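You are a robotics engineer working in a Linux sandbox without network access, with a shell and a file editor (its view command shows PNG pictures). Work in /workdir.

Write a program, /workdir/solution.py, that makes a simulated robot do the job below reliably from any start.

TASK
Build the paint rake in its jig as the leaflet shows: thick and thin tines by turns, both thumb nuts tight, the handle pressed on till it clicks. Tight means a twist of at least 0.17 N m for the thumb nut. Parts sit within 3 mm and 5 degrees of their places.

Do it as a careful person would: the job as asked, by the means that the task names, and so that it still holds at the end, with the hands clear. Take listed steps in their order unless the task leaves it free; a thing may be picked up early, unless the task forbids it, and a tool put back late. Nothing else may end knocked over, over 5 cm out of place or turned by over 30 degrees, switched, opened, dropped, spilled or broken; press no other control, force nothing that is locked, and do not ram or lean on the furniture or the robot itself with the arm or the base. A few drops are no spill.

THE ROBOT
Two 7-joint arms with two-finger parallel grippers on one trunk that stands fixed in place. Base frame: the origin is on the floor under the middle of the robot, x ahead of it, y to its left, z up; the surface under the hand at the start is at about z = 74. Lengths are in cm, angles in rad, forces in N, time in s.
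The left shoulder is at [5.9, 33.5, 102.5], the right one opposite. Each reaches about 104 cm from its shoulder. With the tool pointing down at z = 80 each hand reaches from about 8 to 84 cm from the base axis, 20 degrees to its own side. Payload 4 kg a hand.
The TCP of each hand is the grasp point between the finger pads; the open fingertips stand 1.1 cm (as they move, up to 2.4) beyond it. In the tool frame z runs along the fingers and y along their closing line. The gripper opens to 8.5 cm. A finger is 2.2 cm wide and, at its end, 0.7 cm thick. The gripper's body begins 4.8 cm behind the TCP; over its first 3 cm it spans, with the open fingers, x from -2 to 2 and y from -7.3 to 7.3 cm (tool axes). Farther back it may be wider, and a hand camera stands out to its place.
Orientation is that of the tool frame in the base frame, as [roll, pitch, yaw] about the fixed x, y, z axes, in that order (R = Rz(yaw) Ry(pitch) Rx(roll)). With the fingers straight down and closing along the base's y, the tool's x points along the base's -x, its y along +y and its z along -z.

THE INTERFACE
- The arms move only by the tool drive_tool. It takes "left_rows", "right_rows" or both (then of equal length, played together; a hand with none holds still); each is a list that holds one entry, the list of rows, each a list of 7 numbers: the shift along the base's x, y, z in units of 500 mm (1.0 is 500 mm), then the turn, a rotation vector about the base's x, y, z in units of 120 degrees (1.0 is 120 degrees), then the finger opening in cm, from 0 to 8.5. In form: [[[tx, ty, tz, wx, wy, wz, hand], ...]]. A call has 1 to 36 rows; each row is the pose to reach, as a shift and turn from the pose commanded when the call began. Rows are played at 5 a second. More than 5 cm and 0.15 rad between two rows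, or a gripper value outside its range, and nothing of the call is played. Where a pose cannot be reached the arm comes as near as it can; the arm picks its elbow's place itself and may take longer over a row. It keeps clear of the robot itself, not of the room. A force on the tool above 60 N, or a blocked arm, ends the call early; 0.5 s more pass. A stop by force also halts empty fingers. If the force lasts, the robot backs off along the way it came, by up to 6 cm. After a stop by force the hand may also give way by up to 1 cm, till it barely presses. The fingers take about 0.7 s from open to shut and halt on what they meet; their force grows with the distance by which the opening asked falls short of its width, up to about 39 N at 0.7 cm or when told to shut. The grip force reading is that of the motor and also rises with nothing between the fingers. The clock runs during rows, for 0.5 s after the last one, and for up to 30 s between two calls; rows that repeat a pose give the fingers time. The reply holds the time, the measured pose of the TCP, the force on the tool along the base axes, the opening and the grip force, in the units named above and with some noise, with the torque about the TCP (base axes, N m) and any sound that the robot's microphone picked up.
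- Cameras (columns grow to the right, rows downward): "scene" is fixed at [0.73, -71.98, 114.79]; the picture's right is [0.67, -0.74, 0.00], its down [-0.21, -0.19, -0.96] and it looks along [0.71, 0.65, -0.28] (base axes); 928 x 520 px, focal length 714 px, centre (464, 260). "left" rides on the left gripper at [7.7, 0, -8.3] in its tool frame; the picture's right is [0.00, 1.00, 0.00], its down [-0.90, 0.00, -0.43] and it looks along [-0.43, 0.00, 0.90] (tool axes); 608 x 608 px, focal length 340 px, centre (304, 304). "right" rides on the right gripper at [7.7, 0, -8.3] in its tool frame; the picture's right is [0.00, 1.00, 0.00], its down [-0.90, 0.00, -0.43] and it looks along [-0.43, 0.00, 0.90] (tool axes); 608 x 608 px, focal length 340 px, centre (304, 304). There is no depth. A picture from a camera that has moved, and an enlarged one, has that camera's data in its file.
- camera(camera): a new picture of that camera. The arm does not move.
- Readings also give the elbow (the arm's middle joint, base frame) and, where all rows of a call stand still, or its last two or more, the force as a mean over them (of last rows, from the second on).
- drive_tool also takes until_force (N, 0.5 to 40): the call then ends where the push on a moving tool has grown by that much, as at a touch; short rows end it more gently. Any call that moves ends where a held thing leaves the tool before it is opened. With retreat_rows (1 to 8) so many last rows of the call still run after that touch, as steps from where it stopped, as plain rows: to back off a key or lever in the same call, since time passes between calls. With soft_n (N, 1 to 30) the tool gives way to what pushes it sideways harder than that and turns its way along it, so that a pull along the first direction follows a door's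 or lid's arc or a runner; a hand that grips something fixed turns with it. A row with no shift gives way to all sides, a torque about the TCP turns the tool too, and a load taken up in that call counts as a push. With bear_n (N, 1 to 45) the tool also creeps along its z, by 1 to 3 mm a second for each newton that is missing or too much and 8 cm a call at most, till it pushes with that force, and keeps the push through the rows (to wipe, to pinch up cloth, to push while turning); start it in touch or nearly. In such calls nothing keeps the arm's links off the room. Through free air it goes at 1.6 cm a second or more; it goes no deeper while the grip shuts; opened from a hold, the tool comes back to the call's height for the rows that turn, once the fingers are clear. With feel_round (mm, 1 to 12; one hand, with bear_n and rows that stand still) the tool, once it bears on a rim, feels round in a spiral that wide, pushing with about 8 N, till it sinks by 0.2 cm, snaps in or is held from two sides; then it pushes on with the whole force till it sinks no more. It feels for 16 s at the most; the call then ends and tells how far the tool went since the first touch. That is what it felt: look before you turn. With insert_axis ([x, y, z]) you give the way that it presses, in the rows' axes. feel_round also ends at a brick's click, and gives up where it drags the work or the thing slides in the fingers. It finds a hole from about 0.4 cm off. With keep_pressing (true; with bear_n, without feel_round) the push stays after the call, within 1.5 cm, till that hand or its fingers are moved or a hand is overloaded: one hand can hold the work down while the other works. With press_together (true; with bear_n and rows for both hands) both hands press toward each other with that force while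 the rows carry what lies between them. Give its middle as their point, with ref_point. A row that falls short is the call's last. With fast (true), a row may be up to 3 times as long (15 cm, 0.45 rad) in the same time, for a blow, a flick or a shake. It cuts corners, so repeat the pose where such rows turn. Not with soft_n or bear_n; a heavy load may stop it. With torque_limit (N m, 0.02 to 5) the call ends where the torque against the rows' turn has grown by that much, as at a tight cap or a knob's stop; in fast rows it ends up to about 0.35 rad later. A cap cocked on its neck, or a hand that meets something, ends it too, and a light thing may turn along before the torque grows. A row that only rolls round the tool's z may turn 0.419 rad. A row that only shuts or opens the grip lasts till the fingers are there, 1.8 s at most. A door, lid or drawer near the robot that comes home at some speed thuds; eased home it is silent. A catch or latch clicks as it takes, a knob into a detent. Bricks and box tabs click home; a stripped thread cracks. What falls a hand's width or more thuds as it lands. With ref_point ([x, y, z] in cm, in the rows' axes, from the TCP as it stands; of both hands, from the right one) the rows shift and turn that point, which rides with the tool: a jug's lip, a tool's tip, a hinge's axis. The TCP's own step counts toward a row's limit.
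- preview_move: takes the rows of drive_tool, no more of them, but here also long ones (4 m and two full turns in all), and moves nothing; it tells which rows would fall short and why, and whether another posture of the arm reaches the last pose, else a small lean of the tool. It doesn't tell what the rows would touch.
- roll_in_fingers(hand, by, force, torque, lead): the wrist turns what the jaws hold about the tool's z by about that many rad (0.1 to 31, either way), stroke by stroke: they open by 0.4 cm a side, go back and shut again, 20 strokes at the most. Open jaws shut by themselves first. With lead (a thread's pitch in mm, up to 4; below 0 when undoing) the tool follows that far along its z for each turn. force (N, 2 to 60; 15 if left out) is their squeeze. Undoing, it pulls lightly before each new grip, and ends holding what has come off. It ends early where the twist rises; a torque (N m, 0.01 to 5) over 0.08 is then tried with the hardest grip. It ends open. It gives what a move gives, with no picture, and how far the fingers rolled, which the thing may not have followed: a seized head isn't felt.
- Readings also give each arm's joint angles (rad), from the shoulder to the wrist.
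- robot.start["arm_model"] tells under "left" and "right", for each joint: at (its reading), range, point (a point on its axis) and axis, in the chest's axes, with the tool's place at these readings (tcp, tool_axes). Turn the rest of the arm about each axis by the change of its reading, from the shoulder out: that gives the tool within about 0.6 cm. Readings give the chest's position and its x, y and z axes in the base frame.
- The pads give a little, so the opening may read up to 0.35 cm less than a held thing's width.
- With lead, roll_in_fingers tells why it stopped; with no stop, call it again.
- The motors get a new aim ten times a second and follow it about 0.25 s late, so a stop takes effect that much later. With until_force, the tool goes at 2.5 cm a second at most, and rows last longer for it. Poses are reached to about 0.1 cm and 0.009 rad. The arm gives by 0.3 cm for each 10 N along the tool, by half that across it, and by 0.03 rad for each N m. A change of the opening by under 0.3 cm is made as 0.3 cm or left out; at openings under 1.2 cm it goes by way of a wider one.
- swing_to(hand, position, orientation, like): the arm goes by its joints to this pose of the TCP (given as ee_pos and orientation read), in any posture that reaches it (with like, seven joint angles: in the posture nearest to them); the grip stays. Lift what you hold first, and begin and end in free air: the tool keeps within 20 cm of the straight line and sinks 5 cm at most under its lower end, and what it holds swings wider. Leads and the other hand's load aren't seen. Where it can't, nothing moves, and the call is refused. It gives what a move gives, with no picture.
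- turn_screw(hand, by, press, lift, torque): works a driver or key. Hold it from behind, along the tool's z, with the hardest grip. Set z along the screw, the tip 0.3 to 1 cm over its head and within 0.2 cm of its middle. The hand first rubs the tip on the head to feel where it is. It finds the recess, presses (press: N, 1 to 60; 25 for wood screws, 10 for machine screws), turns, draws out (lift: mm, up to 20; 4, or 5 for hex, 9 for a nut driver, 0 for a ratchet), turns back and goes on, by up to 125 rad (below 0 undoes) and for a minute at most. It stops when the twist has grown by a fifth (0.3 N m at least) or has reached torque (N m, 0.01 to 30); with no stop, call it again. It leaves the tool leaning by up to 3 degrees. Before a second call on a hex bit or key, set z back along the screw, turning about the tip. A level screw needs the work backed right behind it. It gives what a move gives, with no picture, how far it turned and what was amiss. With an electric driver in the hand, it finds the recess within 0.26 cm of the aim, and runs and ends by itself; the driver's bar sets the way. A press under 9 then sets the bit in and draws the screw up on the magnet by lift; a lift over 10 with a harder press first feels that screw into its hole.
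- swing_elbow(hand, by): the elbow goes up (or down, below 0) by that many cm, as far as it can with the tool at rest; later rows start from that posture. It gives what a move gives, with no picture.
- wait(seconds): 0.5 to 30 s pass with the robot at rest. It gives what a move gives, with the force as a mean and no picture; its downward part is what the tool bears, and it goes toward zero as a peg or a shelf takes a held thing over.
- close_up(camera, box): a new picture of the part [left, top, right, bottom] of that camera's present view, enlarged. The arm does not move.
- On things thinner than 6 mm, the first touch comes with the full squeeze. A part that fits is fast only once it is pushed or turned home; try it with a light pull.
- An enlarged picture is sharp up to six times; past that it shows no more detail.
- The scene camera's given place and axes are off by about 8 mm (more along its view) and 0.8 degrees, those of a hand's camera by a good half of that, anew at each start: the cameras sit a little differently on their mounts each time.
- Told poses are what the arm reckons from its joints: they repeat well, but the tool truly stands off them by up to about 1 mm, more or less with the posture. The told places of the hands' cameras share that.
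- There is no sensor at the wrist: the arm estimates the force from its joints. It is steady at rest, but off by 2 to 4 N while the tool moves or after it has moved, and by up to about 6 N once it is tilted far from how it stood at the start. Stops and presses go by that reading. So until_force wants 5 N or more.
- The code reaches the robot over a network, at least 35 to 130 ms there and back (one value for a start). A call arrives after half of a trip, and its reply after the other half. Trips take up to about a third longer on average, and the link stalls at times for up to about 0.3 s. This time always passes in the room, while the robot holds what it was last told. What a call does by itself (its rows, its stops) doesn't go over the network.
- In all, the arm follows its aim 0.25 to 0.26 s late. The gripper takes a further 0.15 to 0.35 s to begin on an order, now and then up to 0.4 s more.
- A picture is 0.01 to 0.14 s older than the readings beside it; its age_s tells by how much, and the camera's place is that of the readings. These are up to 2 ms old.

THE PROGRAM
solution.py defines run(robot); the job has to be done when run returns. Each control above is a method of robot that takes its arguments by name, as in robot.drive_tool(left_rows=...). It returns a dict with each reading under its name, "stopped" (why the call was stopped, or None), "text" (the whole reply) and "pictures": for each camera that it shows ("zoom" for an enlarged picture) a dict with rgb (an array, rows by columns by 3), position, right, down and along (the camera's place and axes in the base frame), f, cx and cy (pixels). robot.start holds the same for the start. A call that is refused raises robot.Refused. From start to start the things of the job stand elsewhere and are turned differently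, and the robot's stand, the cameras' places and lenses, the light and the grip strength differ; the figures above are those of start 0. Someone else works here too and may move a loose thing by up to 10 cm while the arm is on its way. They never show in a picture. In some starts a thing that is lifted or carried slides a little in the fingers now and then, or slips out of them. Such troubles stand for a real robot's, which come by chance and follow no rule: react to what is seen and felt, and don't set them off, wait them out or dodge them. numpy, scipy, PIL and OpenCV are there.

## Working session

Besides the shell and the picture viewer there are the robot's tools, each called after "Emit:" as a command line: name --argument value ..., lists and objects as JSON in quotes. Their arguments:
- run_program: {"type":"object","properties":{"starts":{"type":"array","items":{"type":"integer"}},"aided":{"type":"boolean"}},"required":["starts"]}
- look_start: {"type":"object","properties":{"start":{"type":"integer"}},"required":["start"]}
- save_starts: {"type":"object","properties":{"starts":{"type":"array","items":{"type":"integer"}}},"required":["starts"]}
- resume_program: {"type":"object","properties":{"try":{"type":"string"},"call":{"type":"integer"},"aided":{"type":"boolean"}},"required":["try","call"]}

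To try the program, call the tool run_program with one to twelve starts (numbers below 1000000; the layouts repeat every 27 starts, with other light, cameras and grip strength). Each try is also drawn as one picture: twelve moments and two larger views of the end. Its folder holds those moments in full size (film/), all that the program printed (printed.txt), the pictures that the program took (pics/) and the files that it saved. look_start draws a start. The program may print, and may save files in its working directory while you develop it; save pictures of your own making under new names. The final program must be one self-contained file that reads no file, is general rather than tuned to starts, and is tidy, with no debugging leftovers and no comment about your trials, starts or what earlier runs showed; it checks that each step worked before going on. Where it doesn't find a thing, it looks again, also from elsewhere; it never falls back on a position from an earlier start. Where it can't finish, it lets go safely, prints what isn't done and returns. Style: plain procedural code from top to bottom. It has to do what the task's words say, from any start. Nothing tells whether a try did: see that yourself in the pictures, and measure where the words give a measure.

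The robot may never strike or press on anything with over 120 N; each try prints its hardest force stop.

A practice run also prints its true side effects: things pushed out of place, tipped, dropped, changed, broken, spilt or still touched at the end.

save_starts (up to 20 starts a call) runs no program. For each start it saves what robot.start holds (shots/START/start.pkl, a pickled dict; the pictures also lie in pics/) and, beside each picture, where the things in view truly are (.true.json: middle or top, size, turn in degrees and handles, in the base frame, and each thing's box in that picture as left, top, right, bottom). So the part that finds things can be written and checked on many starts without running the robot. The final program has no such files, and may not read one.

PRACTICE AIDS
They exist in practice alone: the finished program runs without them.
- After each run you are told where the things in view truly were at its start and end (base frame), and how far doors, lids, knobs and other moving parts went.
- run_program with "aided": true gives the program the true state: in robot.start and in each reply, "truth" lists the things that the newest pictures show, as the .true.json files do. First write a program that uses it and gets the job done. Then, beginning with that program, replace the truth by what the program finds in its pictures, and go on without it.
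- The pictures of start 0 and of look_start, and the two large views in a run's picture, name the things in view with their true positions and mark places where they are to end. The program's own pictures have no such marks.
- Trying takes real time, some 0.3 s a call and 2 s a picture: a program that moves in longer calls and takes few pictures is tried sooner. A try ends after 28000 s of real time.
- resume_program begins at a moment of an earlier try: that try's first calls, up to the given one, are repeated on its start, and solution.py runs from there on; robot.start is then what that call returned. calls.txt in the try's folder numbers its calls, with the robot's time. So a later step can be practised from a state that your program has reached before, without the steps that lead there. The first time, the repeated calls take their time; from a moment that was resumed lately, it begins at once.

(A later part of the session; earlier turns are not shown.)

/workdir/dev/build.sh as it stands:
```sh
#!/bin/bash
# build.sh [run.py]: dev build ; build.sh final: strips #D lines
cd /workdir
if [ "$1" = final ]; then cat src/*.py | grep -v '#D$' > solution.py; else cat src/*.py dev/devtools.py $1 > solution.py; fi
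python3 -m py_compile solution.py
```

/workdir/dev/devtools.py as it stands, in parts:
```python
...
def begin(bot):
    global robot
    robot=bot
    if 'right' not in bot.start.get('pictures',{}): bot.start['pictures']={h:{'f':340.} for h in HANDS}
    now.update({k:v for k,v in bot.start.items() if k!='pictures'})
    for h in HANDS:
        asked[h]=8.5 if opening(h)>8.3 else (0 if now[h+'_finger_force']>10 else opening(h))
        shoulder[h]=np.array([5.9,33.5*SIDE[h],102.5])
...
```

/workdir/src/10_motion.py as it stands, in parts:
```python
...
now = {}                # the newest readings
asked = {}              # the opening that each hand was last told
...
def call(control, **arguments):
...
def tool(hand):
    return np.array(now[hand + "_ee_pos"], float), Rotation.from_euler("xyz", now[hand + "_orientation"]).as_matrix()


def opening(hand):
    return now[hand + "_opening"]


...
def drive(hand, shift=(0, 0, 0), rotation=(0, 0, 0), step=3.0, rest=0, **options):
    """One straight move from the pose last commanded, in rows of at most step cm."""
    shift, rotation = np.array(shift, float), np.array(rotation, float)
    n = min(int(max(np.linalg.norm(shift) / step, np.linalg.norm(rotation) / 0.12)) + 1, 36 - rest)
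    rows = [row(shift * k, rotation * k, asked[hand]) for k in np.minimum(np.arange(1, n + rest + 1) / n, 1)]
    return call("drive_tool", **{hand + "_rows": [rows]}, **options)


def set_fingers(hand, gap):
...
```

View /workdir/start0/pics/000_scene.png

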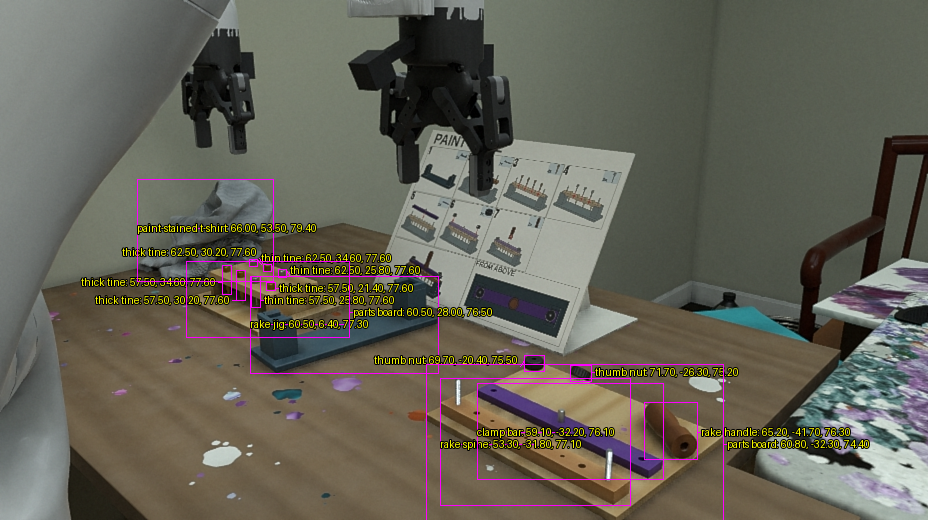

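```bash
cd /workdir && cat > dev/r2.py <<'EOF'
def run(bot):
    begin(bot); h='right'; asked[h]=opening(h)
    def tr():
        rep=bot.camera(camera=h)
        T=rep['truth']; T=T['things'] if isinstance(T,dict) and 'things' in T else T
        if isinstance(T,dict): T=sum([v['things'] if isinstance(v,dict) else v for v in T.values()],[])
        print([(t['centre'],t['yaw']) for t in T if 'nut' in t['name']])
    tr()
    def mz():
        rep=call('wait',seconds=1.0); return now[h+'_moment'][2]
    for tq in (0.35,0.45,0.6,0.8,1.1):
        rep=call("roll_in_fingers", hand=h, by=3.0, force=15, torque=tq, lead=1.0); asked[h]=opening(h)
        print(tq,rep['fingers rolled'],rep['stopped'],[l for l in rep['text'].split('\n') if 'heard' in l]); tr()
        set_fingers(h,0); m0=mz(); r0=tool(h)[1]; out=[]
        for k in range(4):
            rep=drive(h,(0,0,0),(0,0,-0.03),rest=2); out.append(round(mz()-m0,2))
            if 'heard' in rep['text']: out.append('heard')
        print('   m0',m0,out); set_fingers(h,3.8); tr()
EOF
dev/build.sh dev/r2.py
```

```text
(no output)
```

Emit:
resume_program --try "017_start27" --call 472 --aided true

```text
start 27: the program ran to its end; ended at 1172 s after 76 calls; force stops 0; side effects: none; picture: runs/020_start27/film.png
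truly, at the start (base frame, cm): rake jig middle [60.5, 6.4, 77.3], turned 173.0 degrees; rake spine middle [53.3, -31.8, 77.1], turned -93.0 degrees; thick tine middle [57.5, 21.4, 77.6], turned -90.0 degrees; thin tine middle [62.5, 34.6, 77.6], turned -90.0 degrees; thick tine middle [57.5, 34.6, 77.6], turned -90.0 degrees; thin tine middle [62.5, 25.8, 77.6], turned -90.0 degrees; thick tine middle [62.5, 30.2, 77.6], turned -90.0 degrees; thin tine middle [57.5, 25.8, 77.6], turned -90.0 degrees; thick tine middle [57.5, 30.2, 77.6], turned -90.0 degrees; clamp bar middle [59.1, -32.2, 76.1], turned -93.0 degrees; thumb nut middle [69.7, -20.4, 75.5], turned -20.0 degrees; thumb nut middle [71.7, -26.3, 75.2], turned -156.0 degrees; rake handle middle [65.2, -41.7, 76.3], turned 52.0 degrees; parts board middle [60.5, 28.0, 76.5], turned -90.0 degrees; paint-stained t-shirt middle [66.0, 53.5, 79.4], its own corners (two of the hem, then the upper outer ends) [[68.1, 62.9, 74.2], [67.7, 59.2, 74.1], [58.2, 63.3, 76.1], [64.4, 63.0, 74.2]], the middle of its top edge [66.2, 48.6, 83.9], 12% lying open; parts board middle [60.8, -32.3, 74.4], turned -93.0 degrees
truly, at the end (base frame, cm): rake jig middle [52.1, 7.6, 77.3], turned 174.0 degrees; rake spine middle [52.0, 7.6, 82.0], turned 174.0 degrees; thick tine middle [59.2, 6.8, 79.7], turned -36.0 degrees; thin tine middle [47.3, 8.1, 79.7], turned -50.0 degrees; thick tine middle [44.9, 8.4, 79.7], turned -58.0 degrees; thin tine middle [52.0, 7.7, 79.7], turned -51.0 degrees; thick tine middle [49.6, 7.9, 79.7], turned -51.0 degrees; thin tine middle [56.8, 7.1, 79.7], turned -50.0 degrees; thick tine middle [54.4, 7.4, 79.7], turned -51.0 degrees; clamp bar middle [52.1, 7.7, 83.4], turned 174.0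 degrees; thumb nut middle [62.2, 6.5, 83.8], turned 148.0 degrees; thumb nut middle [41.9, 8.7, 83.8], turned -71.0 degrees; rake handle middle [64.7, -41.3, 76.3], turned 141.0 degrees; parts board middle [60.5, 28.0, 76.5], turned -90.0 degrees; paint-stained t-shirt middle [66.0, 53.5, 79.4], its own corners (two of the hem, then the upper outer ends) [[68.1, 62.9, 74.2], [67.7, 59.2, 74.1], [58.2, 63.3, 76.1], [64.4, 63.0, 74.2]], the middle of its top edge [66.2, 48.6, 83.9], 12% lying open
[([62.3, 6.6, 83.8], 148.0), ([42.0, 8.6, 83.8], 39.0)]
0.35 0.297 the twist at the wrist rose to the torque asked for []
[([62.3, 6.6, 83.8], 148.0), ([42.0, 8.7, 83.8], 15.0)]
   m0 -0.12 [0.18, 0.24, 0.22, 0.23]
[([62.3, 6.5, 83.8], 147.0), ([42.0, 8.7, 83.8], 9.0)]
0.45 3.002 None []
[([62.2, 6.5, 83.8], 148.0), ([41.9, 8.7, 83.8], -48.0)]
   m0 -0.14 [0.25, 0.24, 0.29, 0.33]
[([62.2, 6.5, 83.8], 147.0), ([41.9, 8.7, 83.8], -50.0)]
0.6 3.002 None []
[([62.2, 6.5, 83.8], 148.0), ([41.9, 8.7, 83.8], -58.0)]
   m0 0.15 [-0.04, 0.05, -0.06, -0.04]
[([62.2, 6.5, 83.8], 148.0), ([41.9, 8.7, 83.8], -59.0)]
0.8 3.002 None []
[([62.2, 6.5, 83.8], 148.0), ([41.9, 8.7, 83.8], -64.0)]
   m0 -0.01 [0.08, 0.21, 0.18, 0.14]
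[([62.2, 6.5, 83.8], 148.0), ([41.9, 8.7, 83.8], -68.0)]
1.1 3.002 None []
[([62.2, 6.5, 83.8], 148.0), ([41.9, 8.7, 83.8], -71.0)]
   m0 -0.09 [0.06, -0.08, 0.11, 0.23]
[([62.2, 6.5, 83.8], 148.0), ([41.9, 8.7, 83.8], -71.0)]
```

```bash
cd /workdir && cat > dev/r2.py <<'EOF'
def run(bot):
    begin(bot); h='right'; asked[h]=opening(h)
    def tr():
        rep=bot.camera(camera=h)
        T=rep['truth']; T=T['things'] if isinstance(T,dict) and 'things' in T else T
        if isinstance(T,dict): T=sum([v['things'] if isinstance(v,dict) else v for v in T.values()],[])
        return [(t['yaw']) for t in T if 'nut' in t['name']]
    def mz(s=1.0):
        rep=call('wait',seconds=s); return now[h+'_moment'][2]
    print(now[h+'_joint angles'],tr(),[mz() for k in range(4)],[mz(5) for k in range(3)])
    def sweep(d,n):
        out=[]
        for k in range(n):
            rep=drive(h,(0,0,0),(0,0,d)); out.append(mz(2))
        print(d,opening(h),np.array(out),now[h+'_joint angles'][6],tr())
    sweep(0.15,7); sweep(-0.1,6); sweep(0.1,6)
    sweep(-0.1,2)
    set_fingers(h,0); print('shut',mz(2),mz(2))
    sweep(-0.1,8); sweep(-0.1,8)
    set_fingers(h,3.8); print('open',mz(2),mz(2))
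    sweep(-0.05,4)
EOF
dev/build.sh dev/r2.py
```

```text
(no output)
```

Emit:
resume_program --try "017_start27" --call 472 --aided true

```text
start 27: the program ran to its end; ended at 1165 s after 104 calls; force stops 0; side effects: none; picture: runs/021_start27/film.png
truly, at the start (base frame, cm): rake jig middle [60.5, 6.4, 77.3], turned 173.0 degrees; rake spine middle [53.3, -31.8, 77.1], turned -93.0 degrees; thick tine middle [57.5, 21.4, 77.6], turned -90.0 degrees; thin tine middle [62.5, 34.6, 77.6], turned -90.0 degrees; thick tine middle [57.5, 34.6, 77.6], turned -90.0 degrees; thin tine middle [62.5, 25.8, 77.6], turned -90.0 degrees; thick tine middle [62.5, 30.2, 77.6], turned -90.0 degrees; thin tine middle [57.5, 25.8, 77.6], turned -90.0 degrees; thick tine middle [57.5, 30.2, 77.6], turned -90.0 degrees; clamp bar middle [59.1, -32.2, 76.1], turned -93.0 degrees; thumb nut middle [69.7, -20.4, 75.5], turned -20.0 degrees; thumb nut middle [71.7, -26.3, 75.2], turned -156.0 degrees; rake handle middle [65.2, -41.7, 76.3], turned 52.0 degrees; parts board middle [60.5, 28.0, 76.5], turned -90.0 degrees; paint-stained t-shirt middle [66.0, 53.5, 79.4], its own corners (two of the hem, then the upper outer ends) [[68.1, 62.9, 74.2], [67.7, 59.2, 74.1], [58.2, 63.3, 76.1], [64.4, 63.0, 74.2]], the middle of its top edge [66.2, 48.6, 83.9], 12% lying open; parts board middle [60.8, -32.3, 74.4], turned -93.0 degrees
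truly, at the end (base frame, cm): rake jig middle [52.1, 7.6, 77.3], turned 174.0 degrees; rake spine middle [52.1, 7.6, 82.0], turned 174.0 degrees; thick tine middle [59.2, 6.8, 79.7], turned -36.0 degrees; thin tine middle [47.4, 8.1, 79.7], turned -50.0 degrees; thick tine middle [44.9, 8.4, 79.7], turned -59.0 degrees; thin tine middle [52.1, 7.6, 79.7], turned -51.0 degrees; thick tine middle [49.7, 7.9, 79.7], turned -51.0 degrees; thin tine middle [56.9, 7.1, 79.7], turned -50.0 degrees; thick tine middle [54.5, 7.4, 79.7], turned -51.0 degrees; clamp bar middle [52.2, 7.7, 83.4], turned 174.0 degrees; thumb nut middle [62.2, 6.5, 83.8], turned 148.0 degrees; thumb nut middle [42.0, 8.7, 83.8], turned -36.0 degrees; rake handle middle [64.7, -41.3, 76.3], turned 141.0 degrees; parts board middle [60.5, 28.0, 76.5], turned -90.0 degrees; paint-stained t-shirt middle [66.0, 53.5, 79.4], its own corners (two of the hem, then the upper outer ends) [[68.1, 62.9, 74.2], [67.7, 59.2, 74.1], [58.2, 63.3, 76.1], [64.4, 63.0, 74.2]], the middle of its top edge [66.2, 48.6, 83.9], 12% lying open; leaflet middle [86.9, 0.4, 87.3], turned -92.0 degrees
[0.756, 0.75, -0.182, 1.386, 0.147, 1.016, -0.279] [148.0, 39.0] [-0.1, -0.11, -0.11, -0.1] [-0.1, -0.14, -0.11]
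0.15 3.73 [-0.1   0.02 -0.08 -0.06  0.05 -0.08 -0.12] 0.607 [148.0, 39.0]
-0.1 3.73 [-0.11 -0.03 -0.03  0.03  0.07  0.09] 0.103 [148.0, 39.0]
0.1 3.73 [ 0.04  0.05 -0.01  0.11  0.05  0.03] 0.609 [148.0, 39.0]
-0.1 3.73 [0.05 0.06] 0.443 [148.0, 39.0]
shut 0.02 0.06
-0.1 2.39 [ 0.   -0.06  0.04 -0.01 -0.03  0.09  0.05  0.03] -0.227 [147.0, 9.0]
-0.1 2.39 [0.03 0.01 0.02 0.08 0.1  0.16 0.07 0.04] -0.906 [147.0, -36.0]
open -0.11 -0.12
-0.05 3.84 [-0.14 -0.1  -0.09 -0.1 ] -1.077 [148.0, -36.0]
```

```bash
cd /workdir && cat > dev/r2.py <<'EOF'
def run(bot):
    begin(bot); h='right'; asked[h]=opening(h)
    def tr():
        rep=bot.camera(camera=h)
        T=rep['truth']; T=T['things'] if isinstance(T,dict) and 'things' in T else T
        if isinstance(T,dict): T=sum([v['things'] if isinstance(v,dict) else v for v in T.values()],[])
        return [(t['yaw']) for t in T if 'nut' in t['name']]
    def mz(s=1.0):
        rep=call('wait',seconds=s); return now[h+'_moment'][2]
    for k in range(14):
        drive(h,(0,0,0),(0,0,0.3)); set_fingers(h,0); a=mz(1); ff=now[h+'_finger_force']
        rep=drive(h,(0,0,0),(0,0,-0.3)); b=now[h+'_moment'][2]; c=mz(.5); d=mz(2)
        set_fingers(h,3.2); e=mz(2)
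        print(k,'shut %.2f end %.2f %.2f %.2f open %.2f -> %.2f'%(a,b,c,d,e,c-e),ff,tr(),'heard' in rep['text'])
EOF
dev/build.sh dev/r2.py
```

```text
(no output)
```

Emit:
resume_program --try "017_start27" --call 472 --aided true

```text
start 27: the program ran to its end; ended at 1179 s after 140 calls; force stops 0; side effects: none; picture: runs/022_start27/film.png
truly, at the start (base frame, cm): rake jig middle [60.5, 6.4, 77.3], turned 173.0 degrees; rake spine middle [53.3, -31.8, 77.1], turned -93.0 degrees; thick tine middle [57.5, 21.4, 77.6], turned -90.0 degrees; thin tine middle [62.5, 34.6, 77.6], turned -90.0 degrees; thick tine middle [57.5, 34.6, 77.6], turned -90.0 degrees; thin tine middle [62.5, 25.8, 77.6], turned -90.0 degrees; thick tine middle [62.5, 30.2, 77.6], turned -90.0 degrees; thin tine middle [57.5, 25.8, 77.6], turned -90.0 degrees; thick tine middle [57.5, 30.2, 77.6], turned -90.0 degrees; clamp bar middle [59.1, -32.2, 76.1], turned -93.0 degrees; thumb nut middle [69.7, -20.4, 75.5], turned -20.0 degrees; thumb nut middle [71.7, -26.3, 75.2], turned -156.0 degrees; rake handle middle [65.2, -41.7, 76.3], turned 52.0 degrees; parts board middle [60.5, 28.0, 76.5], turned -90.0 degrees; paint-stained t-shirt middle [66.0, 53.5, 79.4], its own corners (two of the hem, then the upper outer ends) [[68.1, 62.9, 74.2], [67.7, 59.2, 74.1], [58.2, 63.3, 76.1], [64.4, 63.0, 74.2]], the middle of its top edge [66.2, 48.6, 83.9], 12% lying open; parts board middle [60.8, -32.3, 74.4], turned -93.0 degrees
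truly, at the end (base frame, cm): rake jig middle [52.1, 7.6, 77.3], turned 174.0 degrees; rake spine middle [52.1, 7.6, 82.0], turned 174.0 degrees; thick tine middle [59.3, 6.8, 79.7], turned -36.0 degrees; thin tine middle [47.4, 8.1, 79.7], turned -50.0 degrees; thick tine middle [45.0, 8.4, 79.7], turned -55.0 degrees; thin tine middle [52.2, 7.6, 79.7], turned -51.0 degrees; thick tine middle [49.8, 7.9, 79.7], turned -51.0 degrees; thin tine middle [56.9, 7.1, 79.7], turned -50.0 degrees; thick tine middle [54.5, 7.4, 79.7], turned -51.0 degrees; clamp bar middle [52.3, 7.7, 83.4], turned 174.0 degrees; thumb nut middle [62.3, 6.5, 83.8], turned 148.0 degrees; thumb nut middle [42.0, 8.7, 83.8], turned 37.0 degrees; rake handle middle [64.7, -41.3, 76.3], turned 141.0 degrees; parts board middle [60.5, 28.0, 76.5], turned -90.0 degrees; paint-stained t-shirt middle [66.0, 53.5, 79.4], its own corners (two of the hem, then the upper outer ends) [[68.1, 62.9, 74.2], [67.7, 59.2, 74.1], [58.2, 63.3, 76.1], [64.4, 63.0, 74.2]], the middle of its top edge [66.2, 48.6, 83.9], 12% lying open
0 shut -0.10 end 0.10 0.08 0.05 open -0.03 -> 0.11 25.7 [147.0, 39.0] False
1 shut -0.06 end -0.01 -0.03 -0.07 open -0.12 -> 0.09 26.0 [147.0, 38.0] False
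2 shut 0.02 end 0.10 0.03 0.06 open 0.03 -> 0.00 25.6 [148.0, 38.0] False
3 shut -0.10 end 0.06 0.11 0.01 open -0.01 -> 0.12 26.2 [147.0, 38.0] False
4 shut 0.03 end 0.09 0.13 0.04 open 0.03 -> 0.10 26.0 [148.0, 38.0] False
5 shut -0.03 end -0.03 -0.06 0.03 open -0.06 -> 0.00 25.5 [148.0, 38.0] False
6 shut 0.05 end 0.07 -0.01 0.01 open -0.02 -> 0.01 26.2 [148.0, 38.0] False
7 shut -0.13 end 0.01 -0.02 -0.06 open -0.07 -> 0.05 25.2 [148.0, 38.0] False
8 shut -0.06 end 0.04 -0.05 0.04 open -0.05 -> 0.00 25.3 [148.0, 37.0] False
9 shut 0.05 end 0.14 0.07 0.04 open 0.02 -> 0.05 25.2 [148.0, 37.0] False
10 shut 0.03 end 0.15 0.04 0.08 open 0.07 -> -0.03 26.3 [148.0, 37.0] False
11 shut 0.00 end 0.00 -0.07 -0.05 open -0.02 -> -0.05 26.0 [148.0, 37.0] False
12 shut -0.01 end -0.05 -0.02 -0.06 open 0.03 -> -0.05 25.8 [148.0, 37.0] False
13 shut 0.01 end -0.07 -0.09 -0.07 open -0.02 -> -0.07 25.8 [148.0, 37.0] False
```

```bash
cd /workdir && head -20 runs/022_start27/log.txt | cut -c1-300; sed -n 470,500p runs/022_start27/calls.txt | cut -c1-250; grep -n "finger_force\|grip" runs/017_start27/calls.txt | head -3; ls runs/022_start27/pics | head
```

```text
  call wait {'seconds': 1} t 991.8 right [41.99  8.62 86.01] F [-1.   1.4 -0.9] op 2.48  []
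  call wait {'seconds': 0.5} t 994.1 right [41.96  8.64 86.01] F [-1.2  0.5  0.1] op 2.39  []
  call wait {'seconds': 2} t 996.7 right [41.96  8.64 86.  ] F [-0.8  0.3  0.1] op 2.39  []
  call wait {'seconds': 2} t 1000.7 right [41.96  8.64 86.01] F [-0.8  0.5 -0.2] op 3.2  []
  call wait {'seconds': 1} t 1005.8 right [42.01  8.6  85.99] F [-1.   1.9  0. ] op 2.48  []
  call wait {'seconds': 0.5} t 1008.0 right [41.97  8.64 85.99] F [-0.5  0.9  1. ] op 2.39  []
  call wait {'seconds': 2} t 1010.6 right [41.98  8.63 85.99] F [0.  1.  0.3] op 2.39  []
  call wait {'seconds': 2} t 1014.4 right [41.97  8.63 85.99] F [0.1 1.  0.3] op 3.2  []
  call wait {'seconds': 1} t 1019.3 right [41.99  8.62 86.02] F [-0.8  1.2  0.3] op 2.48  []
  call wait {'seconds': 0.5} t 1021.6 right [41.97  8.63 86.01] F [-1.4  1.2  0.7] op 2.39  []
  call wait {'seconds': 2} t 1024.2 right [41.97  8.63 86.01] F [-1.6  1.2  0.6] op 2.39  []
  call wait {'seconds': 2} t 1028.0 right [41.97  8.63 86.01] F [-1.7  0.8  0.6] op 3.2  []
  call wait {'seconds': 1} t 1033.0 right [41.95  8.62 86.01] F [-2.1  1.3 -0.5] op 2.48  []
  call wait {'seconds': 0.5} t 1035.3 right [41.94  8.63 86.  ] F [-1.9  1.9 -1.5] op 2.39  []
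  call wait {'seconds': 2} t 1037.8 right [41.94  8.63 86.  ] F [-2.2  1.6 -0.5] op 2.39  []
  call wait {'seconds': 2} t 1041.6 right [41.94  8.63 86.  ] F [-1.9  1.8 -1.5] op 3.2  []
  call wait {'seconds': 1} t 1046.5 right [41.93  8.64 85.94] F [-1.   1.8 -1.2] op 2.48  []
  call wait {'seconds': 0.5} t 1048.9 right [41.97  8.65 85.94] F [ 1.2  2.3 -0.3] op 2.39  []
  call wait {'seconds': 2} t 1051.5 right [41.95  8.65 85.94] F [0.5 1.4 0.3] op 2.39  []
  call wait {'seconds': 2} t 1055.5 right [41.95  8.66 85.94] F [ 0.6  1.7 -0.3] op 3.2  []
470 974.6 s drive_tool
471 986.9 s roll_in_fingers
472 987.0 s close_up
473 988.2 s drive_tool
474 989.4 s drive_tool
475 990.2 s drive_tool
476 991.8 s wait
477 993.0 s drive_tool
478 994.1 s wait
479 996.7 s wait
480 998.2 s drive_tool
481 1000.7 s wait
482 1000.8 s camera
483 1002.0 s drive_tool
484 1003.2 s drive_tool
485 1004.2 s drive_tool
486 1005.8 s wait
487 1007.0 s drive_tool
488 1008.0 s wait
489 1010.6 s wait
490 1011.8 s drive_tool
491 1014.4 s wait
492 1014.5 s camera
493 1015.7 s drive_tool
494 1016.9 s drive_tool
495 1017.7 s drive_tool
496 1019.3 s wait
497 1020.5 s drive_tool
498 1021.6 s wait
499 1024.2 s wait
500 1025.3 s drive_tool
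526_zoom.json
526_zoom.png
536_right.json
536_right.png
546_right.json
546_right.png
556_right.json
556_right.png
567_right.json
567_right.png
```

```bash
cd /workdir && cat > dev/r2.py <<'EOF'
def run(bot):
    begin(bot); h='right'; asked[h]=opening(h)
    def tr():
        rep=bot.camera(camera=h)
        T=rep['truth']; T=T['things'] if isinstance(T,dict) and 'things' in T else T
        if isinstance(T,dict): T=sum([v['things'] if isinstance(v,dict) else v for v in T.values()],[])
        return [(t['yaw']) for t in T if 'nut' in t['name']]
    def mz(s=1.0):
        rep=call('wait',seconds=s); return now[h+'_moment'][2]
    drive(h,(0,0,0),(0,0,1.05))
    for k in range(13):
        set_fingers(h,0); a=mz(1); ff=now[h+'_finger_force']
        rep=drive(h,(0,0,0),(0,0,-0.22),step=.1); b=now[h+'_moment'][2]; c=mz(1); d=mz(3); o=opening(h)
        set_fingers(h,3.2); e=mz(3)
        print(k,'shut %.2f end %.2f %.2f %.2f open %.2f -> %.2f'%(a,b,c,d,e,d-e),ff,o,tr()[-1],'heard' in rep['text'])
EOF
dev/build.sh dev/r2.py
```

```text
(no output)
```

Emit:
resume_program --try "017_start27" --call 472 --aided true

```text
start 27: the program ran to its end; ended at 1184 s after 118 calls; force stops 0; side effects: none; picture: runs/023_start27/film.png
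truly, at the start (base frame, cm): rake jig middle [60.5, 6.4, 77.3], turned 173.0 degrees; rake spine middle [53.3, -31.8, 77.1], turned -93.0 degrees; thick tine middle [57.5, 21.4, 77.6], turned -90.0 degrees; thin tine middle [62.5, 34.6, 77.6], turned -90.0 degrees; thick tine middle [57.5, 34.6, 77.6], turned -90.0 degrees; thin tine middle [62.5, 25.8, 77.6], turned -90.0 degrees; thick tine middle [62.5, 30.2, 77.6], turned -90.0 degrees; thin tine middle [57.5, 25.8, 77.6], turned -90.0 degrees; thick tine middle [57.5, 30.2, 77.6], turned -90.0 degrees; clamp bar middle [59.1, -32.2, 76.1], turned -93.0 degrees; thumb nut middle [69.7, -20.4, 75.5], turned -20.0 degrees; thumb nut middle [71.7, -26.3, 75.2], turned -156.0 degrees; rake handle middle [65.2, -41.7, 76.3], turned 52.0 degrees; parts board middle [60.5, 28.0, 76.5], turned -90.0 degrees; paint-stained t-shirt middle [66.0, 53.5, 79.4], its own corners (two of the hem, then the upper outer ends) [[68.1, 62.9, 74.2], [67.7, 59.2, 74.1], [58.2, 63.3, 76.1], [64.4, 63.0, 74.2]], the middle of its top edge [66.2, 48.6, 83.9], 12% lying open; parts board middle [60.8, -32.3, 74.4], turned -93.0 degrees
truly, at the end (base frame, cm): rake jig middle [52.1, 7.6, 77.3], turned 174.0 degrees; rake spine middle [52.1, 7.6, 82.0], turned 174.0 degrees; thick tine middle [59.2, 6.8, 79.7], turned -36.0 degrees; thin tine middle [47.3, 8.1, 79.7], turned -50.0 degrees; thick tine middle [44.9, 8.4, 79.7], turned -55.0 degrees; thin tine middle [52.0, 7.6, 79.7], turned -51.0 degrees; thick tine middle [49.7, 7.9, 79.7], turned -51.0 degrees; thin tine middle [56.8, 7.1, 79.7], turned -50.0 degrees; thick tine middle [54.4, 7.4, 79.7], turned -51.0 degrees; clamp bar middle [52.2, 7.7, 83.4], turned 174.0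 degrees; thumb nut middle [62.2, 6.5, 83.8], turned 148.0 degrees; thumb nut middle [41.9, 8.7, 83.8], turned -45.0 degrees; rake handle middle [64.7, -41.3, 76.3], turned 141.0 degrees; parts board middle [60.5, 28.0, 76.5], turned -90.0 degrees; paint-stained t-shirt middle [66.0, 53.5, 79.4], its own corners (two of the hem, then the upper outer ends) [[68.1, 62.9, 74.2], [67.7, 59.2, 74.1], [58.2, 63.3, 76.1], [64.4, 63.0, 74.2]], the middle of its top edge [66.2, 48.6, 83.9], 12% lying open
0 shut -0.03 end 0.10 0.10 0.01 open 0.05 -> -0.04 25.6 2.48 39.0 False
1 shut 0.01 end 0.02 -0.04 -0.10 open -0.11 -> 0.01 25.6 2.37 38.0 False
2 shut -0.16 end 0.24 0.09 0.00 open -0.04 -> 0.04 26.1 2.39 28.0 False
3 shut -0.03 end 0.34 0.11 0.12 open 0.02 -> 0.10 25.8 2.39 16.0 False
4 shut 0.17 end 0.38 0.27 0.18 open 0.10 -> 0.08 25.7 2.39 4.0 False
5 shut 0.14 end 0.22 0.08 0.05 open -0.07 -> 0.12 25.8 2.39 -9.0 False
6 shut -0.01 end 0.26 0.06 -0.09 open -0.14 -> 0.05 25.7 2.39 -21.0 False
7 shut -0.09 end 0.28 0.00 -0.01 open -0.11 -> 0.10 25.4 2.39 -33.0 False
8 shut -0.11 end 0.17 0.11 -0.03 open -0.07 -> 0.04 25.5 2.48 -40.0 False
9 shut -0.02 end 0.10 0.01 -0.01 open -0.05 -> 0.04 25.8 2.48 -40.0 False
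10 shut -0.14 end 0.11 0.08 -0.09 open -0.02 -> -0.07 25.8 2.39 -40.0 False
11 shut 0.02 end 0.25 0.16 0.07 open 0.01 -> 0.06 26.2 2.44 -45.0 False
12 shut 0.03 end 0.16 0.00 0.01 open -0.06 -> 0.07 26.3 2.48 -45.0 False
```

```bash
cd /workdir && for s in 27 28 30 32; do echo == $s; grep -n -A7 "^push" runs/017_start$s/log.txt | cut -c1-260 | head -50; done; ls runs/018_start27; cat runs/018_start27/log.txt | cut -c1-200 | head -60
```

```text
== 27
19:push left [-8.93  1.1   0.  ] [53.43  7.26 80.26] [-0.18  0.02 -0.98] 2.6
20-  call drive_tool {'until_force': 8} t 94.5 left [53.44  7.3  80.26] F [-0.9 -0.1  0.8] op 2.55  []
21-  call drive_tool {'until_force': 35} t 97.5 left [49.98  7.9  80.83] F [-1.   0.7 -1.5] op 2.55 stopped in row 8 (left hand): the force on the tool changed  ["stopped in row 8 (left hand): the force on the tool changed by as much as was asked; the commande
22-t107 jig jig p [57.25  6.94 73.98] d [-0.4  0.2 -0. ] rot [ 0.05 -0.03  0.73] s0.85 n398 #1
23-t113 jig jig p [57.26  6.94 73.99] d [ 0.01 -0.    0.  ] rot [-0.05  0.01  0.02] s0.86 n402 #2
24:push left [-5.96  0.65  0.  ] [50.15  7.72 80.26] [-0.18  0.02 -0.98] 2.6
25-  call drive_tool {'until_force': 8} t 123.1 left [50.14  7.74 80.22] F [-0.8 -1.1  0.7] op 2.55  []
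26-  call drive_tool {'until_force': 35} t 126.4 left [44.55  8.35 80.66] F [16.4 -1.9  1.6] op 2.6  []
27-t135 jig jig p [52.1   7.6  73.99] d [-0.15  0.11  0.01] rot [-0.08  0.04  0.3 ] s0.87 n429 #3
28-t142 look spine p [ 53.29 -31.83  74.92] d [-0.    0.02  0.05] rot [ 0.07  0.06 -0.04] s0.88 n309 #4
29-t144 look spine p [ 53.28 -31.83  74.92] d [-0. -0.  0.] rot [-0.    0.07  0.01] s0.89 n548 #5
30-  call drive_tool {'until_force': 8} t 148.7 right [ 53.24 -31.83  77.42] F [0.5 0.4 0.4] op 4.21  []
31-t152 hold spine p [ 53.35 -31.8   77.96] d [ 0.03 -0.03  0.01] rot [-0.12 -0.03 -0.02] s0.87 n173 #6
--
228:push left [ 7.96 -0.83 -0.  ] [36.69  9.2  76.36] [ 0.18 -0.02 -0.98] 5.5
229-  call drive_tool {'until_force': 8} t 1055.7 left [36.64  9.29 76.35] F [-0.1  0.   1. ] op 5.52  []
230-  call drive_tool {'until_force': 35} t 1058.1 left [38.84  8.99 76.21] F [0.3 0.2 1. ] op 5.63 stopped in row 6 (left hand): the force on the tool changed  ["stopped in row 6 (left hand): the force on the tool changed by as much as was asked; the commande
231-t1070 jig jig p [53.98  7.32 73.98] d [ 0.3  -0.1   0.01] rot [-0.02 -0.01 -0.22] s0.82 n360 #109
232-t1076 jig jig p [53.99  7.31 73.97] d [ 0.   -0.01 -0.01] rot [-0.01 -0.02  0.01] s0.84 n357 #110
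233:push left [ 5.97 -0.65 -0.  ] [38.55  8.98 76.35] [ 0.18 -0.02 -0.98] 5.5
234-  call drive_tool {'until_force': 8} t 1089.4 left [38.69  9.04 76.47] F [-0.7 -0.7  0.3] op 5.52  []
235-  call drive_tool {'until_force': 35} t 1092.1 left [41.33  8.73 76.32] F [-0.7  0.2  0.9] op 5.52 stopped in row 7 (left hand): the force on the tool changed  ["stopped in row 7 (left hand): the force on the tool changed by as much as was asked; the comma
236-t1104 jig jig p [56.34  7.   74.  ] d [ 0.18 -0.08  0.02] rot [ 0.01  0.02 -0.13] s0.84 n358 #111
237-t1111 jig jig p [56.34  7.   74.  ] d [-0.  0. -0.] rot [-0.03 -0.   -0.01] s0.84 n355 #112
238:push left [ 3.98 -0.44 -0.  ] [40.91  8.71 76.38] [ 0.18 -0.02 -0.98] 5.5
239-  call drive_tool {'until_force': 8} t 1123.2 left [40.91  8.71 76.38] F [-0.5  0.   1.4] op 5.52  []
240-  call drive_tool {'until_force': 35} t 1125.1 left [41.81  8.62 76.37] F [-0.9 -0.1  3. ] op 4.53 stopped in row 4 (left hand): the force on the tool changed  ["stopped in row 4 (left hand): the force on the tool changed by as much as was asked; the comma
241-t1136 jig jig p [56.85  6.9  73.97] d [ 0.21 -0.06 -0.02] rot [ 0.03 -0.01 -0.1 ] s0.83 n355 #113
242-t1143 jig jig p [56.83  6.92 73.98] d [-0.02  0.02  0.01] rot [-0.02 -0.03  0.  ] s0.83 n351 #114
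243:push left [ 2.98 -0.34 -0.  ] [41.41  8.65 76.36] [ 0.18 -0.02 -0.98] 5.5
244-  call drive_tool {'until_force': 8} t 1155.8 left [41.32  8.7  76.38] F [ 0.4 -0.2  2.1] op 5.52  []
245-  call drive_tool {'until_force': 35} t 1157.7 left [42.23  8.59 76.3 ] F [-0.7  0.8  1. ] op 4.92 stopped in row 5 (left hand): the force on the tool changed  ["stopped in row 5 (left hand): the force on the tool changed by as much as was asked; the comma
246-t1170 jig jig p [57.45  6.8  73.96] d [ 0.39 -0.09 -0.02] rot [-0.08  0.05 -0.26] s0.82 n360 #115
247-t1176 jig jig p [57.46  6.8  73.98] d [ 0.01 -0.    0.01] rot [-0.09  0.03  0.05] s0.84 n357 #116
248:push left [ 1.99 -0.23 -0.  ] [42.04  8.59 76.36] [ 0.18 -0.02 -0.98] 5.5
249-  call drive_tool {'until_force': 8} t 1188.5 left [42.08  8.57 76.38] F [-0.9  0.   2.6] op 5.47  []
250-  call drive_tool {'until_force': 35} t 1190.2 left [43.47  8.42 76.18] F [-24.9   4.4  12.5] op 5.57  []
251-t1199 jig jig p [58.34  6.64 73.96] d [ 0.05 -0.06 -0.01] rot [ 0.02  0.04 -0.26] s0.84 n356 #117
== 28
== 30
17:push left [-6.55 -8.84  0.  ] [67.36 18.34 75.44] [-0.11 -0.14 -0.98] 8.5
18-  call drive_tool {'until_force': 8} t 139.0 left [67.3  18.36 75.25] F [0.2 0.1 2.3] op 8.53  []
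19-  call drive_tool {'until_force': 35} t 144.4 left [62.04 11.44 75.99] F [-0.5 -0.1  1.3] op 8.53 stopped in row 15 (left hand): the force on the tool changed ["stopped in row 15 (left hand): the force on the tool changed by as much as was asked; the comman
20-t152 jig jig p [59.02  6.69 73.87] d [-0.03 -0.42  0.  ] rot [-0.05  0.16  3.03] s0.84 n442 #1
21-t158 jig jig p [59.    6.7  73.85] d [-0.01  0.01 -0.02] rot [-0.07 -0.1  -0.06] s0.85 n473 #2
22:push left [-1.66 -2.5   0.  ] [62.24 11.58 75.43] [-0.1  -0.15 -0.98] 8.5
23-  call drive_tool {'until_force': 8} t 165.4 left [62.19 11.57 75.37] F [-0.1  0.   2.3] op 8.53  []
24-  call drive_tool {'until_force': 35} t 167.4 left [61.12 10.13 75.66] F [10.1 18.1  6.3] op 8.55  []
25-t175 jig jig p [58.13  5.39 73.82] d [-0.19 -0.28 -0.03] rot [0.01 0.11 0.83] s0.85 n472 #3
26-t183 look spine p [ 58.65 -22.4   74.86] d [-0.02 -0.01  0.1 ] rot [0.22 0.14 0.01] s0.89 n309 #4
27-t184 look spine p [ 58.63 -22.41  74.86] d [-0.02 -0.01  0.01] rot [0.06 0.14 0.  ] s0.89 n564 #5
28-  call drive_tool {'until_force': 8} t 187.8 right [ 58.57 -22.45  77.33] F [-1.2 -0.8  1.1] op 4.15  []
29-t192 hold spine p [ 58.66 -22.39  77.88] d [ 0.01  0.03 -0.  ] rot [ 0.09 -0.18  0.06] s0.88 n180 #6
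== 32
19:push left [-6.99  0.39  0.  ] [50.93  6.42 80.24] [-0.18  0.01 -0.98] 2.6
20-  call drive_tool {'until_force': 8} t 100.5 left [50.91  6.44 80.22] F [-0.3  0.9  0.4] op 2.6  []
21-  call drive_tool {'until_force': 35} t 103.7 left [46.84  6.89 80.76] F [0.7 0.1 1.2] op 2.6 stopped in row 9 (left hand): the force on the tool changed  ["stopped in row 9 (left hand): the force on the tool changed by as much as was asked; the commanded p
22-t113 jig jig p [54.19  6.39 73.95] d [-0.38  0.17 -0.01] rot [-0.05  0.    0.61] s0.86 n388 #1
23-t119 jig jig p [54.18  6.37 73.95] d [-0.01 -0.01  0.  ] rot [-0.05  0.01  0.01] s0.86 n392 #2
24:push left [-3.    0.14  0.  ] [47.03  6.7  80.23] [-0.18  0.01 -0.98] 2.6
25-  call drive_tool {'until_force': 8} t 128.8 left [47.02  6.69 80.18] F [ 1.2  0.3 -0.7] op 2.6  []
26-  call drive_tool {'until_force': 35} t 130.9 left [44.15  6.91 80.54] F [11.8  0.2  1.6] op 2.65  []
27-t140 jig jig p [51.85  6.53 73.94] d [-0.04  0.05 -0.01] rot [-0.02  0.04 -0.05] s0.86 n390 #3
28-t147 look spine p [ 49.7  -34.22  75.64] d [ 0.07 -0.06 -0.04] rot [-0.76 -1.67 -0.46] s0.76 n85 #4
29-t149 look spine p [ 49.74 -34.16  75.71] d [0.04 0.06 0.07] rot [ 1.04 -2.13  0.64] s0.80 n454 #5
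30-  call drive_tool {'until_force': 8} t 152.5 right [ 49.09 -30.12  76.97] F [-0.5 -0.9 -0.1] op 3.21  []
31-t156 hold spine p [ 49.75 -34.16  78.76] d [ 0.02  0.03 -0.  ] rot [ 0.38  0.88 -0.08] s0.71 n52 #6
calls.txt
film
film.png
log.txt
printed.txt
solution.py
start [53.41  7.31 80.26] [0. 0. 0.] [-0.9 -0.1  0.8] [0.08, -0.14, -0.03] 2.55
plain [52.87  7.37 80.31] [-0.1  -0.33  0.01] [ 3.2  0.6 -0.2] [-0.12, -0.06, -0.13] 2.55
plain [52.65  7.45 80.46] [-0.43 -1.28 -0.07] [13.3 -2.5 -1.9] [-0.09, -0.34, -0.15] 2.53
plain [52.01  7.58 80.61] [-0.35 -1.57  0.09] [14.7 -1.6  0.9] [-0.07, -0.19, -0.12] 2.55
plain [51.33  7.69 80.75] [-0.38 -1.8   0.2 ] [16.8 -2.2  1.2] [0.11, -0.29, -0.1] 2.55
plain [50.72  7.76 80.73] [-0.38 -1.8   0.43] [19.  -1.5  3.4] [0.13, -0.36, -0.1] 2.55
  call drive_tool {'until_force': 35} t 103.0 left [48.74  8.03 80.85] F [18.1 -1.9  3.1] op 2.6  []
slow [48.74  8.03 80.85] [-0.38 -1.8   0.43] [18.1 -1.9  3.1] [0.0, -0.25, -0.03] 2.6
  call drive_tool {'until_force': 35} t 105.6 left [46.9   8.23 80.86] F [19.8 -2.1  4.7] op 2.6  []
slow [46.9   8.23 80.86] [-0.5  -1.9   0.51] [19.8 -2.1  4.7] [0.17, -0.41, -0.08] 2.6
fast [43.71  8.62 80.73] [-0.36 -1.69  0.43] [19.3 -4.   2.8] [0.27, -0.03, -0.13] 2.6
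back [43.76  8.59 80.58] [-0.24 -0.61  0.2 ] [ 6.5 -0.8  3.9] [0.14, 0.04, 0.03] 2.55
```

```bash
cd /workdir && for s in 27 28 30; do echo == $s; awk '/===== nut/{f=1} f' runs/017_start$s/log.txt | grep -E "roll_in|look nut|short|=====|MISHAP|look spine" | cut -c1-250 | sed -e "s/'hand': 'right', //; s/'force': 15, 'torque': 0.26, 'lead': 1.0//; s/np.float64//" | head -34; done
```

```text
== 27
===== nut -10.2
t473 look nut p [ 69.79 -20.42  75.02] d [0.03 0.   0.13] rot [-0.98  0.21 -0.35] s0.84 n104 #69
t474 look nut p [ 69.71 -20.35  74.97] d [-0.08  0.07 -0.05] rot [-0.22 -0.19 -0.59] s0.71 n208 #70
t484 look spine p [52.14  7.63 79.87] d [ 0.01 -0.02  0.  ] rot [-0.   -0.01 -0.05] s0.80 n36 #72
t485 look spine p [52.12  7.62 79.8 ] d [-0.02 -0.01 -0.07] rot [-0.02  0.27  0.1 ] s0.85 n100 #73
short 0.72 [ 0.01 -0.   -0.72] [-0.5 -0.6  3.5]
  call roll_in_fingers {'by': 12.566370614359172, } t 550.4 right [62.22  6.53 86.2 ] F [ 0.1  0.6 -0.1] op 3.73  ['fingers rolled: 12.566', 'strokes: 6']
t550 look nut p [62.27  6.58 83.7 ] d [-0.    0.03  0.01] rot [ 0.07 -0.09 -0.  ] s0.86 n104 #75
  call roll_in_fingers {'by': 12.566370614359172, } t 612.8 right [62.23  6.57 86.25] F [-0.3  0.7  0.1] op 3.61  ['fingers rolled: 12.566', 'strokes: 6']
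t613 look nut p [62.26  6.61 83.5 ] d [-0.01  0.03 -0.  ] rot [ 0.06 -0.06 -0.  ] s0.86 n104 #76
  call roll_in_fingers {'by': 12.566370614359172, } t 675.2 right [62.22  6.5  85.96] F [-0.4  2.  -0.6] op 3.61  ['fingers rolled: 12.566', 'strokes: 6']
t675 look nut p [62.24  6.55 83.31] d [-0.01 -0.06  0.01] rot [ 0.09 -0.07  0.  ] s0.86 n104 #77
  call roll_in_fingers {'by': (3.2460897075505315), } t 696.2 right [62.29  6.55 85.92] F [-1.2  0.4  0.4] op 3.61  ['fingers rolled: 3.246', 'strokes: 3']
t696 look nut p [62.31  6.63 83.22] d [ 0.07  0.08 -0.04] rot [0.05 0.   0.  ] s0.86 n104 #78
===== nut 10.2
t702 look nut p [ 71.41 -26.26  74.85] d [-0.01  0.04  0.17] rot [ 0.03 -1.31  0.11] s0.82 n102 #79
t704 look nut p [ 71.4  -26.26  74.83] d [-0.   -0.   -0.02] rot [0.07 0.36 0.92] s0.85 n200 #80
t721 look nut p [ 44.31 -15.93  74.13] d [0.24 0.04 0.12] rot [-0.02 -0.03  0.22] s0.86 n104 #83
t722 look nut p [ 44.33 -15.91  74.19] d [0.01 0.02 0.06] rot [ 0.21 -0.15 -0.12] s0.88 n208 #84
t732 look spine p [52.13  7.63 79.8 ] d [0.01 0.01 0.  ] rot [-0.01  0.03 -0.05] s0.79 n36 #86
t733 look spine p [52.14  7.61 79.79] d [ 0.01 -0.02 -0.01] rot [ 0.08 -0.09 -0.06] s0.85 n85 #87
short 0.69 [-0.03 -0.02 -0.69] [-0.7  1.6  1. ]
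  call roll_in_fingers {'by': 12.566370614359172, } t 796.5 right [41.96  8.75 86.31] F [-1.6  1.4  0.2] op 3.73  ['fingers rolled: 12.566', 'strokes: 7']
t796 look nut p [41.89  8.67 83.67] d [-0.08 -0.06 -0.02] rot [ 0.02 -0.03  0.  ] s0.84 n104 #89
  call roll_in_fingers {'by': 12.566370614359172, } t 860.6 right [42.05  8.72 86.24] F [-1.   1.4 -0.6] op 3.61  ['fingers rolled: 12.566', 'strokes: 5']
t861 look nut p [41.98  8.64 83.48] d [ 0.09 -0.03  0.01] rot [ 0.    0.03 -0.  ] s0.84 n104 #90
  call roll_in_fingers {'by': (12.141467255154701), } t 926.5 right [41.92  8.73 86.08] F [-1.2  1.5 -1.1] op 3.61  ['fingers rolled: 8.081', 'strokes: 5']
t926 look nut p [42.03  8.71 83.34] d [ 0.06  0.07 -0.01] rot [-0.   -0.01 -0.01] s0.84 n104 #91
  call roll_in_fingers {'by': (3.39494062887995), } t 940.6 right [41.99  8.68 85.99] F [-0.5  1.  -1.1] op 3.73 the twist at the wrist rose to the torque asked for ['fingers rolled: 
t941 look nut p [42.02  8.68 83.36] d [-0.02 -0.03  0.02] rot [ 0.02 -0.03  0.  ] s0.84 n104 #92
t945 look nut p [62.22  6.58 83.14] d [-0.09 -0.05 -0.08] rot [-0.02  0.09  0.  ] s0.87 n200 #93
  call roll_in_fingers {'by': 12.566370614359172, } t 963.8 right [62.29  6.59 85.84] F [-1.5  0.2 -1.1] op 3.63 the twist at the wrist rose to the torque asked for ['fingers rolled: 1.257', 's
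t964 look nut p [62.32  6.54 83.28] d [ 0.1  -0.04  0.16] rot [ 0.05  0.02 -0.  ] s0.83 n104 #94
t969 look nut p [41.97  8.68 83.23] d [-0.05 -0.   -0.13] rot [-0.07  0.01  0.  ] s0.88 n200 #95
== 28
===== nut -10.2
t437 look nut p [ 66.46 -13.95  74.96] d [-0.01  0.05  0.15] rot [-0.94  0.97 -0.09] s0.85 n104 #67
t438 look nut p [ 66.46 -13.95  74.95] d [-0.  0. -0.] rot [-0.21  0.28 -0.08] s0.87 n208 #68
t448 look spine p [55.91 -0.91 79.8 ] d [-0.03 -0.03  0.  ] rot [0.01 0.02 0.08] s0.79 n34 #70
t449 look spine p [55.93 -0.91 79.73] d [ 0.02  0.   -0.07] rot [ 0.01 -0.38  0.05] s0.84 n80 #71
short 0.75 [ 0.09  0.   -0.75] [-1.2 -0.8  6.5]
  call roll_in_fingers {'by': 12.566370614359172, } t 509.3 right [45.91 -3.84 86.12] F [ 1.6 -0.6 -0.8] op 3.67  ['fingers rolled: 12.566', 'strokes: 5']
t509 look nut p [45.95 -3.85 83.61] d [-0.27  0.01 -0.01] rot [ 0.02 -0.02 -0.  ] s0.84 n99 #73
  call roll_in_fingers {'by': 12.566370614359172, } t 567.6 right [46.07 -3.76 86.11] F [ 0.  -1.3 -0.2] op 3.61  ['fingers rolled: 12.566', 'strokes: 5']
t568 look nut p [45.99 -3.78 83.47] d [0.04 0.07 0.06] rot [ 0.01  0.11 -0.  ] s0.83 n101 #74
  call roll_in_fingers {'by': 12.566370614359172, } t 630.9 right [45.97 -3.83 86.19] F [ 0.4 -0.9 -0.3] op 3.61  ['fingers rolled: 12.566', 'strokes: 5']
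t631 look nut p [45.9  -3.83 83.25] d [-0.09 -0.05 -0.02] rot [ 0.02  0.03 -0.  ] s0.83 n104 #75
  call roll_in_fingers {'by': (6.3061034190095775), } t 664.0 right [46.06 -3.92 85.98] F [ 0.6 -0.3 -0.6] op 3.61  ['fingers rolled: 6.301', 'strokes: 3']
t664 look nut p [45.94 -3.9  83.16] d [ 0.04 -0.08  0.01] rot [0.02 0.07 0.  ] s0.84 n102 #76
===== nut 10.2
t672 look nut p [ 71.75 -24.6   74.93] d [-0.02  0.08  0.15] rot [-0.58  0.9   0.06] s0.86 n104 #77
t674 look nut p [ 71.75 -24.59  74.96] d [0.01 0.01 0.03] rot [-0.03  0.12  0.1 ] s0.89 n208 #78
t685 look spine p [55.82 -0.95 79.73] d [-0.11 -0.03 -0.  ] rot [-0.   -0.01  0.  ] s0.79 n34 #80
t686 look spine p [55.83 -0.92 79.67] d [ 0.    0.02 -0.05] rot [0.22 0.   0.02] s0.62 n98 #81
short 1.61 [-0.02 -0.03 -1.61] [ 1.  -1.1  4.3]
t695 look spine p [55.83 -0.85 79.68] d [0.01 0.07 0.  ] rot [-0.01  0.    0.23] s0.76 n36 #83
t696 look spine p [55.84 -0.85 79.68] d [0. 0. 0.] rot [ 0.   -0.05 -0.02] s0.62 n95 #84
short 1.56 [-0.05  0.01 -1.56] [ 0.6 -0.1  3.2]
t707 look spine p [55.81 -0.78 79.69] d [-0.03  0.07  0.02] rot [ 0.25 -0.03 -0.18] s0.81 n44 #86
t708 look spine p [55.81 -0.76 79.66] d [ 0.    0.01 -0.03] rot [ 0.14  0.   -0.02] s0.65 n94 #87
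short 1.63 [-0.09  0.04 -1.63] [ 0.8 -0.6  3.4]
t716 look spine p [55.95 -0.78 79.66] d [ 0.13 -0.02  0.  ] rot [0.02 0.02 0.12] s0.80 n43 #89
t717 look spine p [55.93 -0.8  79.62] d [-0.02 -0.02 -0.04] rot [0.07 0.31 0.13] s0.62 n85 #90
short 1.72 [-0.21 -0.   -1.71] [ 0.5 -1.5  2.7]
MISHAP t728 the nut does not go into its place
  call drive_tool {} t 730.0 right [65.32  2.16 95.28] F [ 2.9  0.4 -1.7] op 2.49  ['right hand out of reach, approached as far as the arm can: row 3 (row 3: joint 4 at its end (1 is at the shoulder); short by 2.5 cm and 0.0 rad)']
MISHAP t745 the nut slipped out of the fingers
== 30
===== nut -10.2
t521 look nut p [ 71.11 -16.81  74.93] d [-0.05 -0.02  0.2 ] rot [-0.31  1.88 -0.37] s0.86 n104 #69
t522 look nut p [ 71.15 -16.77  75.08] d [0.05 0.04 0.15] rot [0.51 0.45 0.24] s0.88 n208 #70
t530 look spine p [58.29  5.23 79.79] d [ 0.12 -0.17  0.  ] rot [ 0.01  0.02 -0.23] s0.71 n40 #72
t532 look spine p [58.39  5.33 79.77] d [ 0.1   0.1  -0.02] rot [-0.02  0.16  0.  ] s0.59 n100 #73
short 0.8 [-0.02 -0.05 -0.8 ] [-1.6 -0.7  3. ]
  call roll_in_fingers {'by': 12.566370614359172, } t 595.9 right [66.88 -0.15 86.55] F [1.  0.3 0.4] op 3.6  ['fingers rolled: 12.566', 'strokes: 6']
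t596 look nut p [66.83 -0.09 83.73] d [-0.14  0.08  0.02] rot [ 0.02 -0.12  0.  ] s0.87 n104 #75
  call roll_in_fingers {'by': 12.566370614359172, } t 656.1 right [66.76 -0.14 86.31] F [ 0.4 -0.7  0.2] op 3.6  ['fingers rolled: 12.566', 'strokes: 6']
t656 look nut p [66.81 -0.07 83.49] d [-0.03  0.02 -0.03] rot [ 0.03 -0.04  0.  ] s0.87 n104 #76
  call roll_in_fingers {'by': 12.566370614359172, } t 718.3 right [66.74 -0.12 86.11] F [-0.1  0.1 -0.2] op 3.6  ['fingers rolled: 12.566', 'strokes: 6']
t718 look nut p [66.78 -0.06 83.29] d [-0.03  0.01  0.  ] rot [ 0.03 -0.03  0.  ] s0.86 n104 #77
  call roll_in_fingers {'by': (7.096296830608361), } t 754.0 right [66.73 -0.14 85.94] F [1.7 0.  0.2] op 3.6  ['fingers rolled: 7.103', 'strokes: 4']
t754 look nut p [66.79 -0.17 83.17] d [ 0.01 -0.11 -0.01] rot [ 0.03  0.04 -0.  ] s0.85 n104 #78
===== nut 10.2
t760 look nut p [71.86 -8.83 74.85] d [-0.12 -0.08  0.11] rot [-2.52  1.75 -0.25] s0.82 n104 #79
t762 look nut p [71.85 -8.85 74.84] d [-0.01 -0.03 -0.01] rot [-1.82  1.2  -0.27] s0.82 n208 #80
t774 look spine p [58.33  5.48 79.78] d [-0.07  0.15  0.01] rot [ 0.1  -0.03 -0.1 ] s0.53 n39 #82
t775 look spine p [58.22  5.5  79.81] d [-0.11  0.01  0.03] rot [0.02 0.03 0.04] s0.62 n89 #83
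short 1.57 [ 0.07 -0.05 -1.57] [ 0.2 -1.4  5.1]
t783 look spine p [58.28  5.42 79.81] d [ 0.07 -0.07 -0.  ] rot [-0.01  0.03 -0.03] s0.54 n39 #85
t784 look spine p [58.27  5.39 79.8 ] d [-0.01 -0.04 -0.02] rot [ 0.01 -0.1   0.17] s0.47 n85 #86
MISHAP t784 the spine is not where it was
t855 look spine p [58.22  5.51 79.83] d [-0.05  0.1   0.  ] rot [ 0.01 -0.02 -0.05] s0.58 n40 #87
t857 look spine p [58.27  5.37 79.82] d [ 0.06 -0.14 -0.01] rot [-0.12  0.02  0.06] s0.48 n89 #88
MISHAP t857 the spine is not where it was
t926 look spine p [58.3   5.45 79.82] d [ 0.09 -0.06 -0.  ] rot [-0.08  0.06 -0.3 ] s0.59 n39 #89
t927 look spine p [58.3   5.45 79.83] d [-0.   -0.    0.01] rot [ 0.27 -0.06  0.4 ] s0.45 n88 #90
MISHAP t927 the spine is not where it was
```

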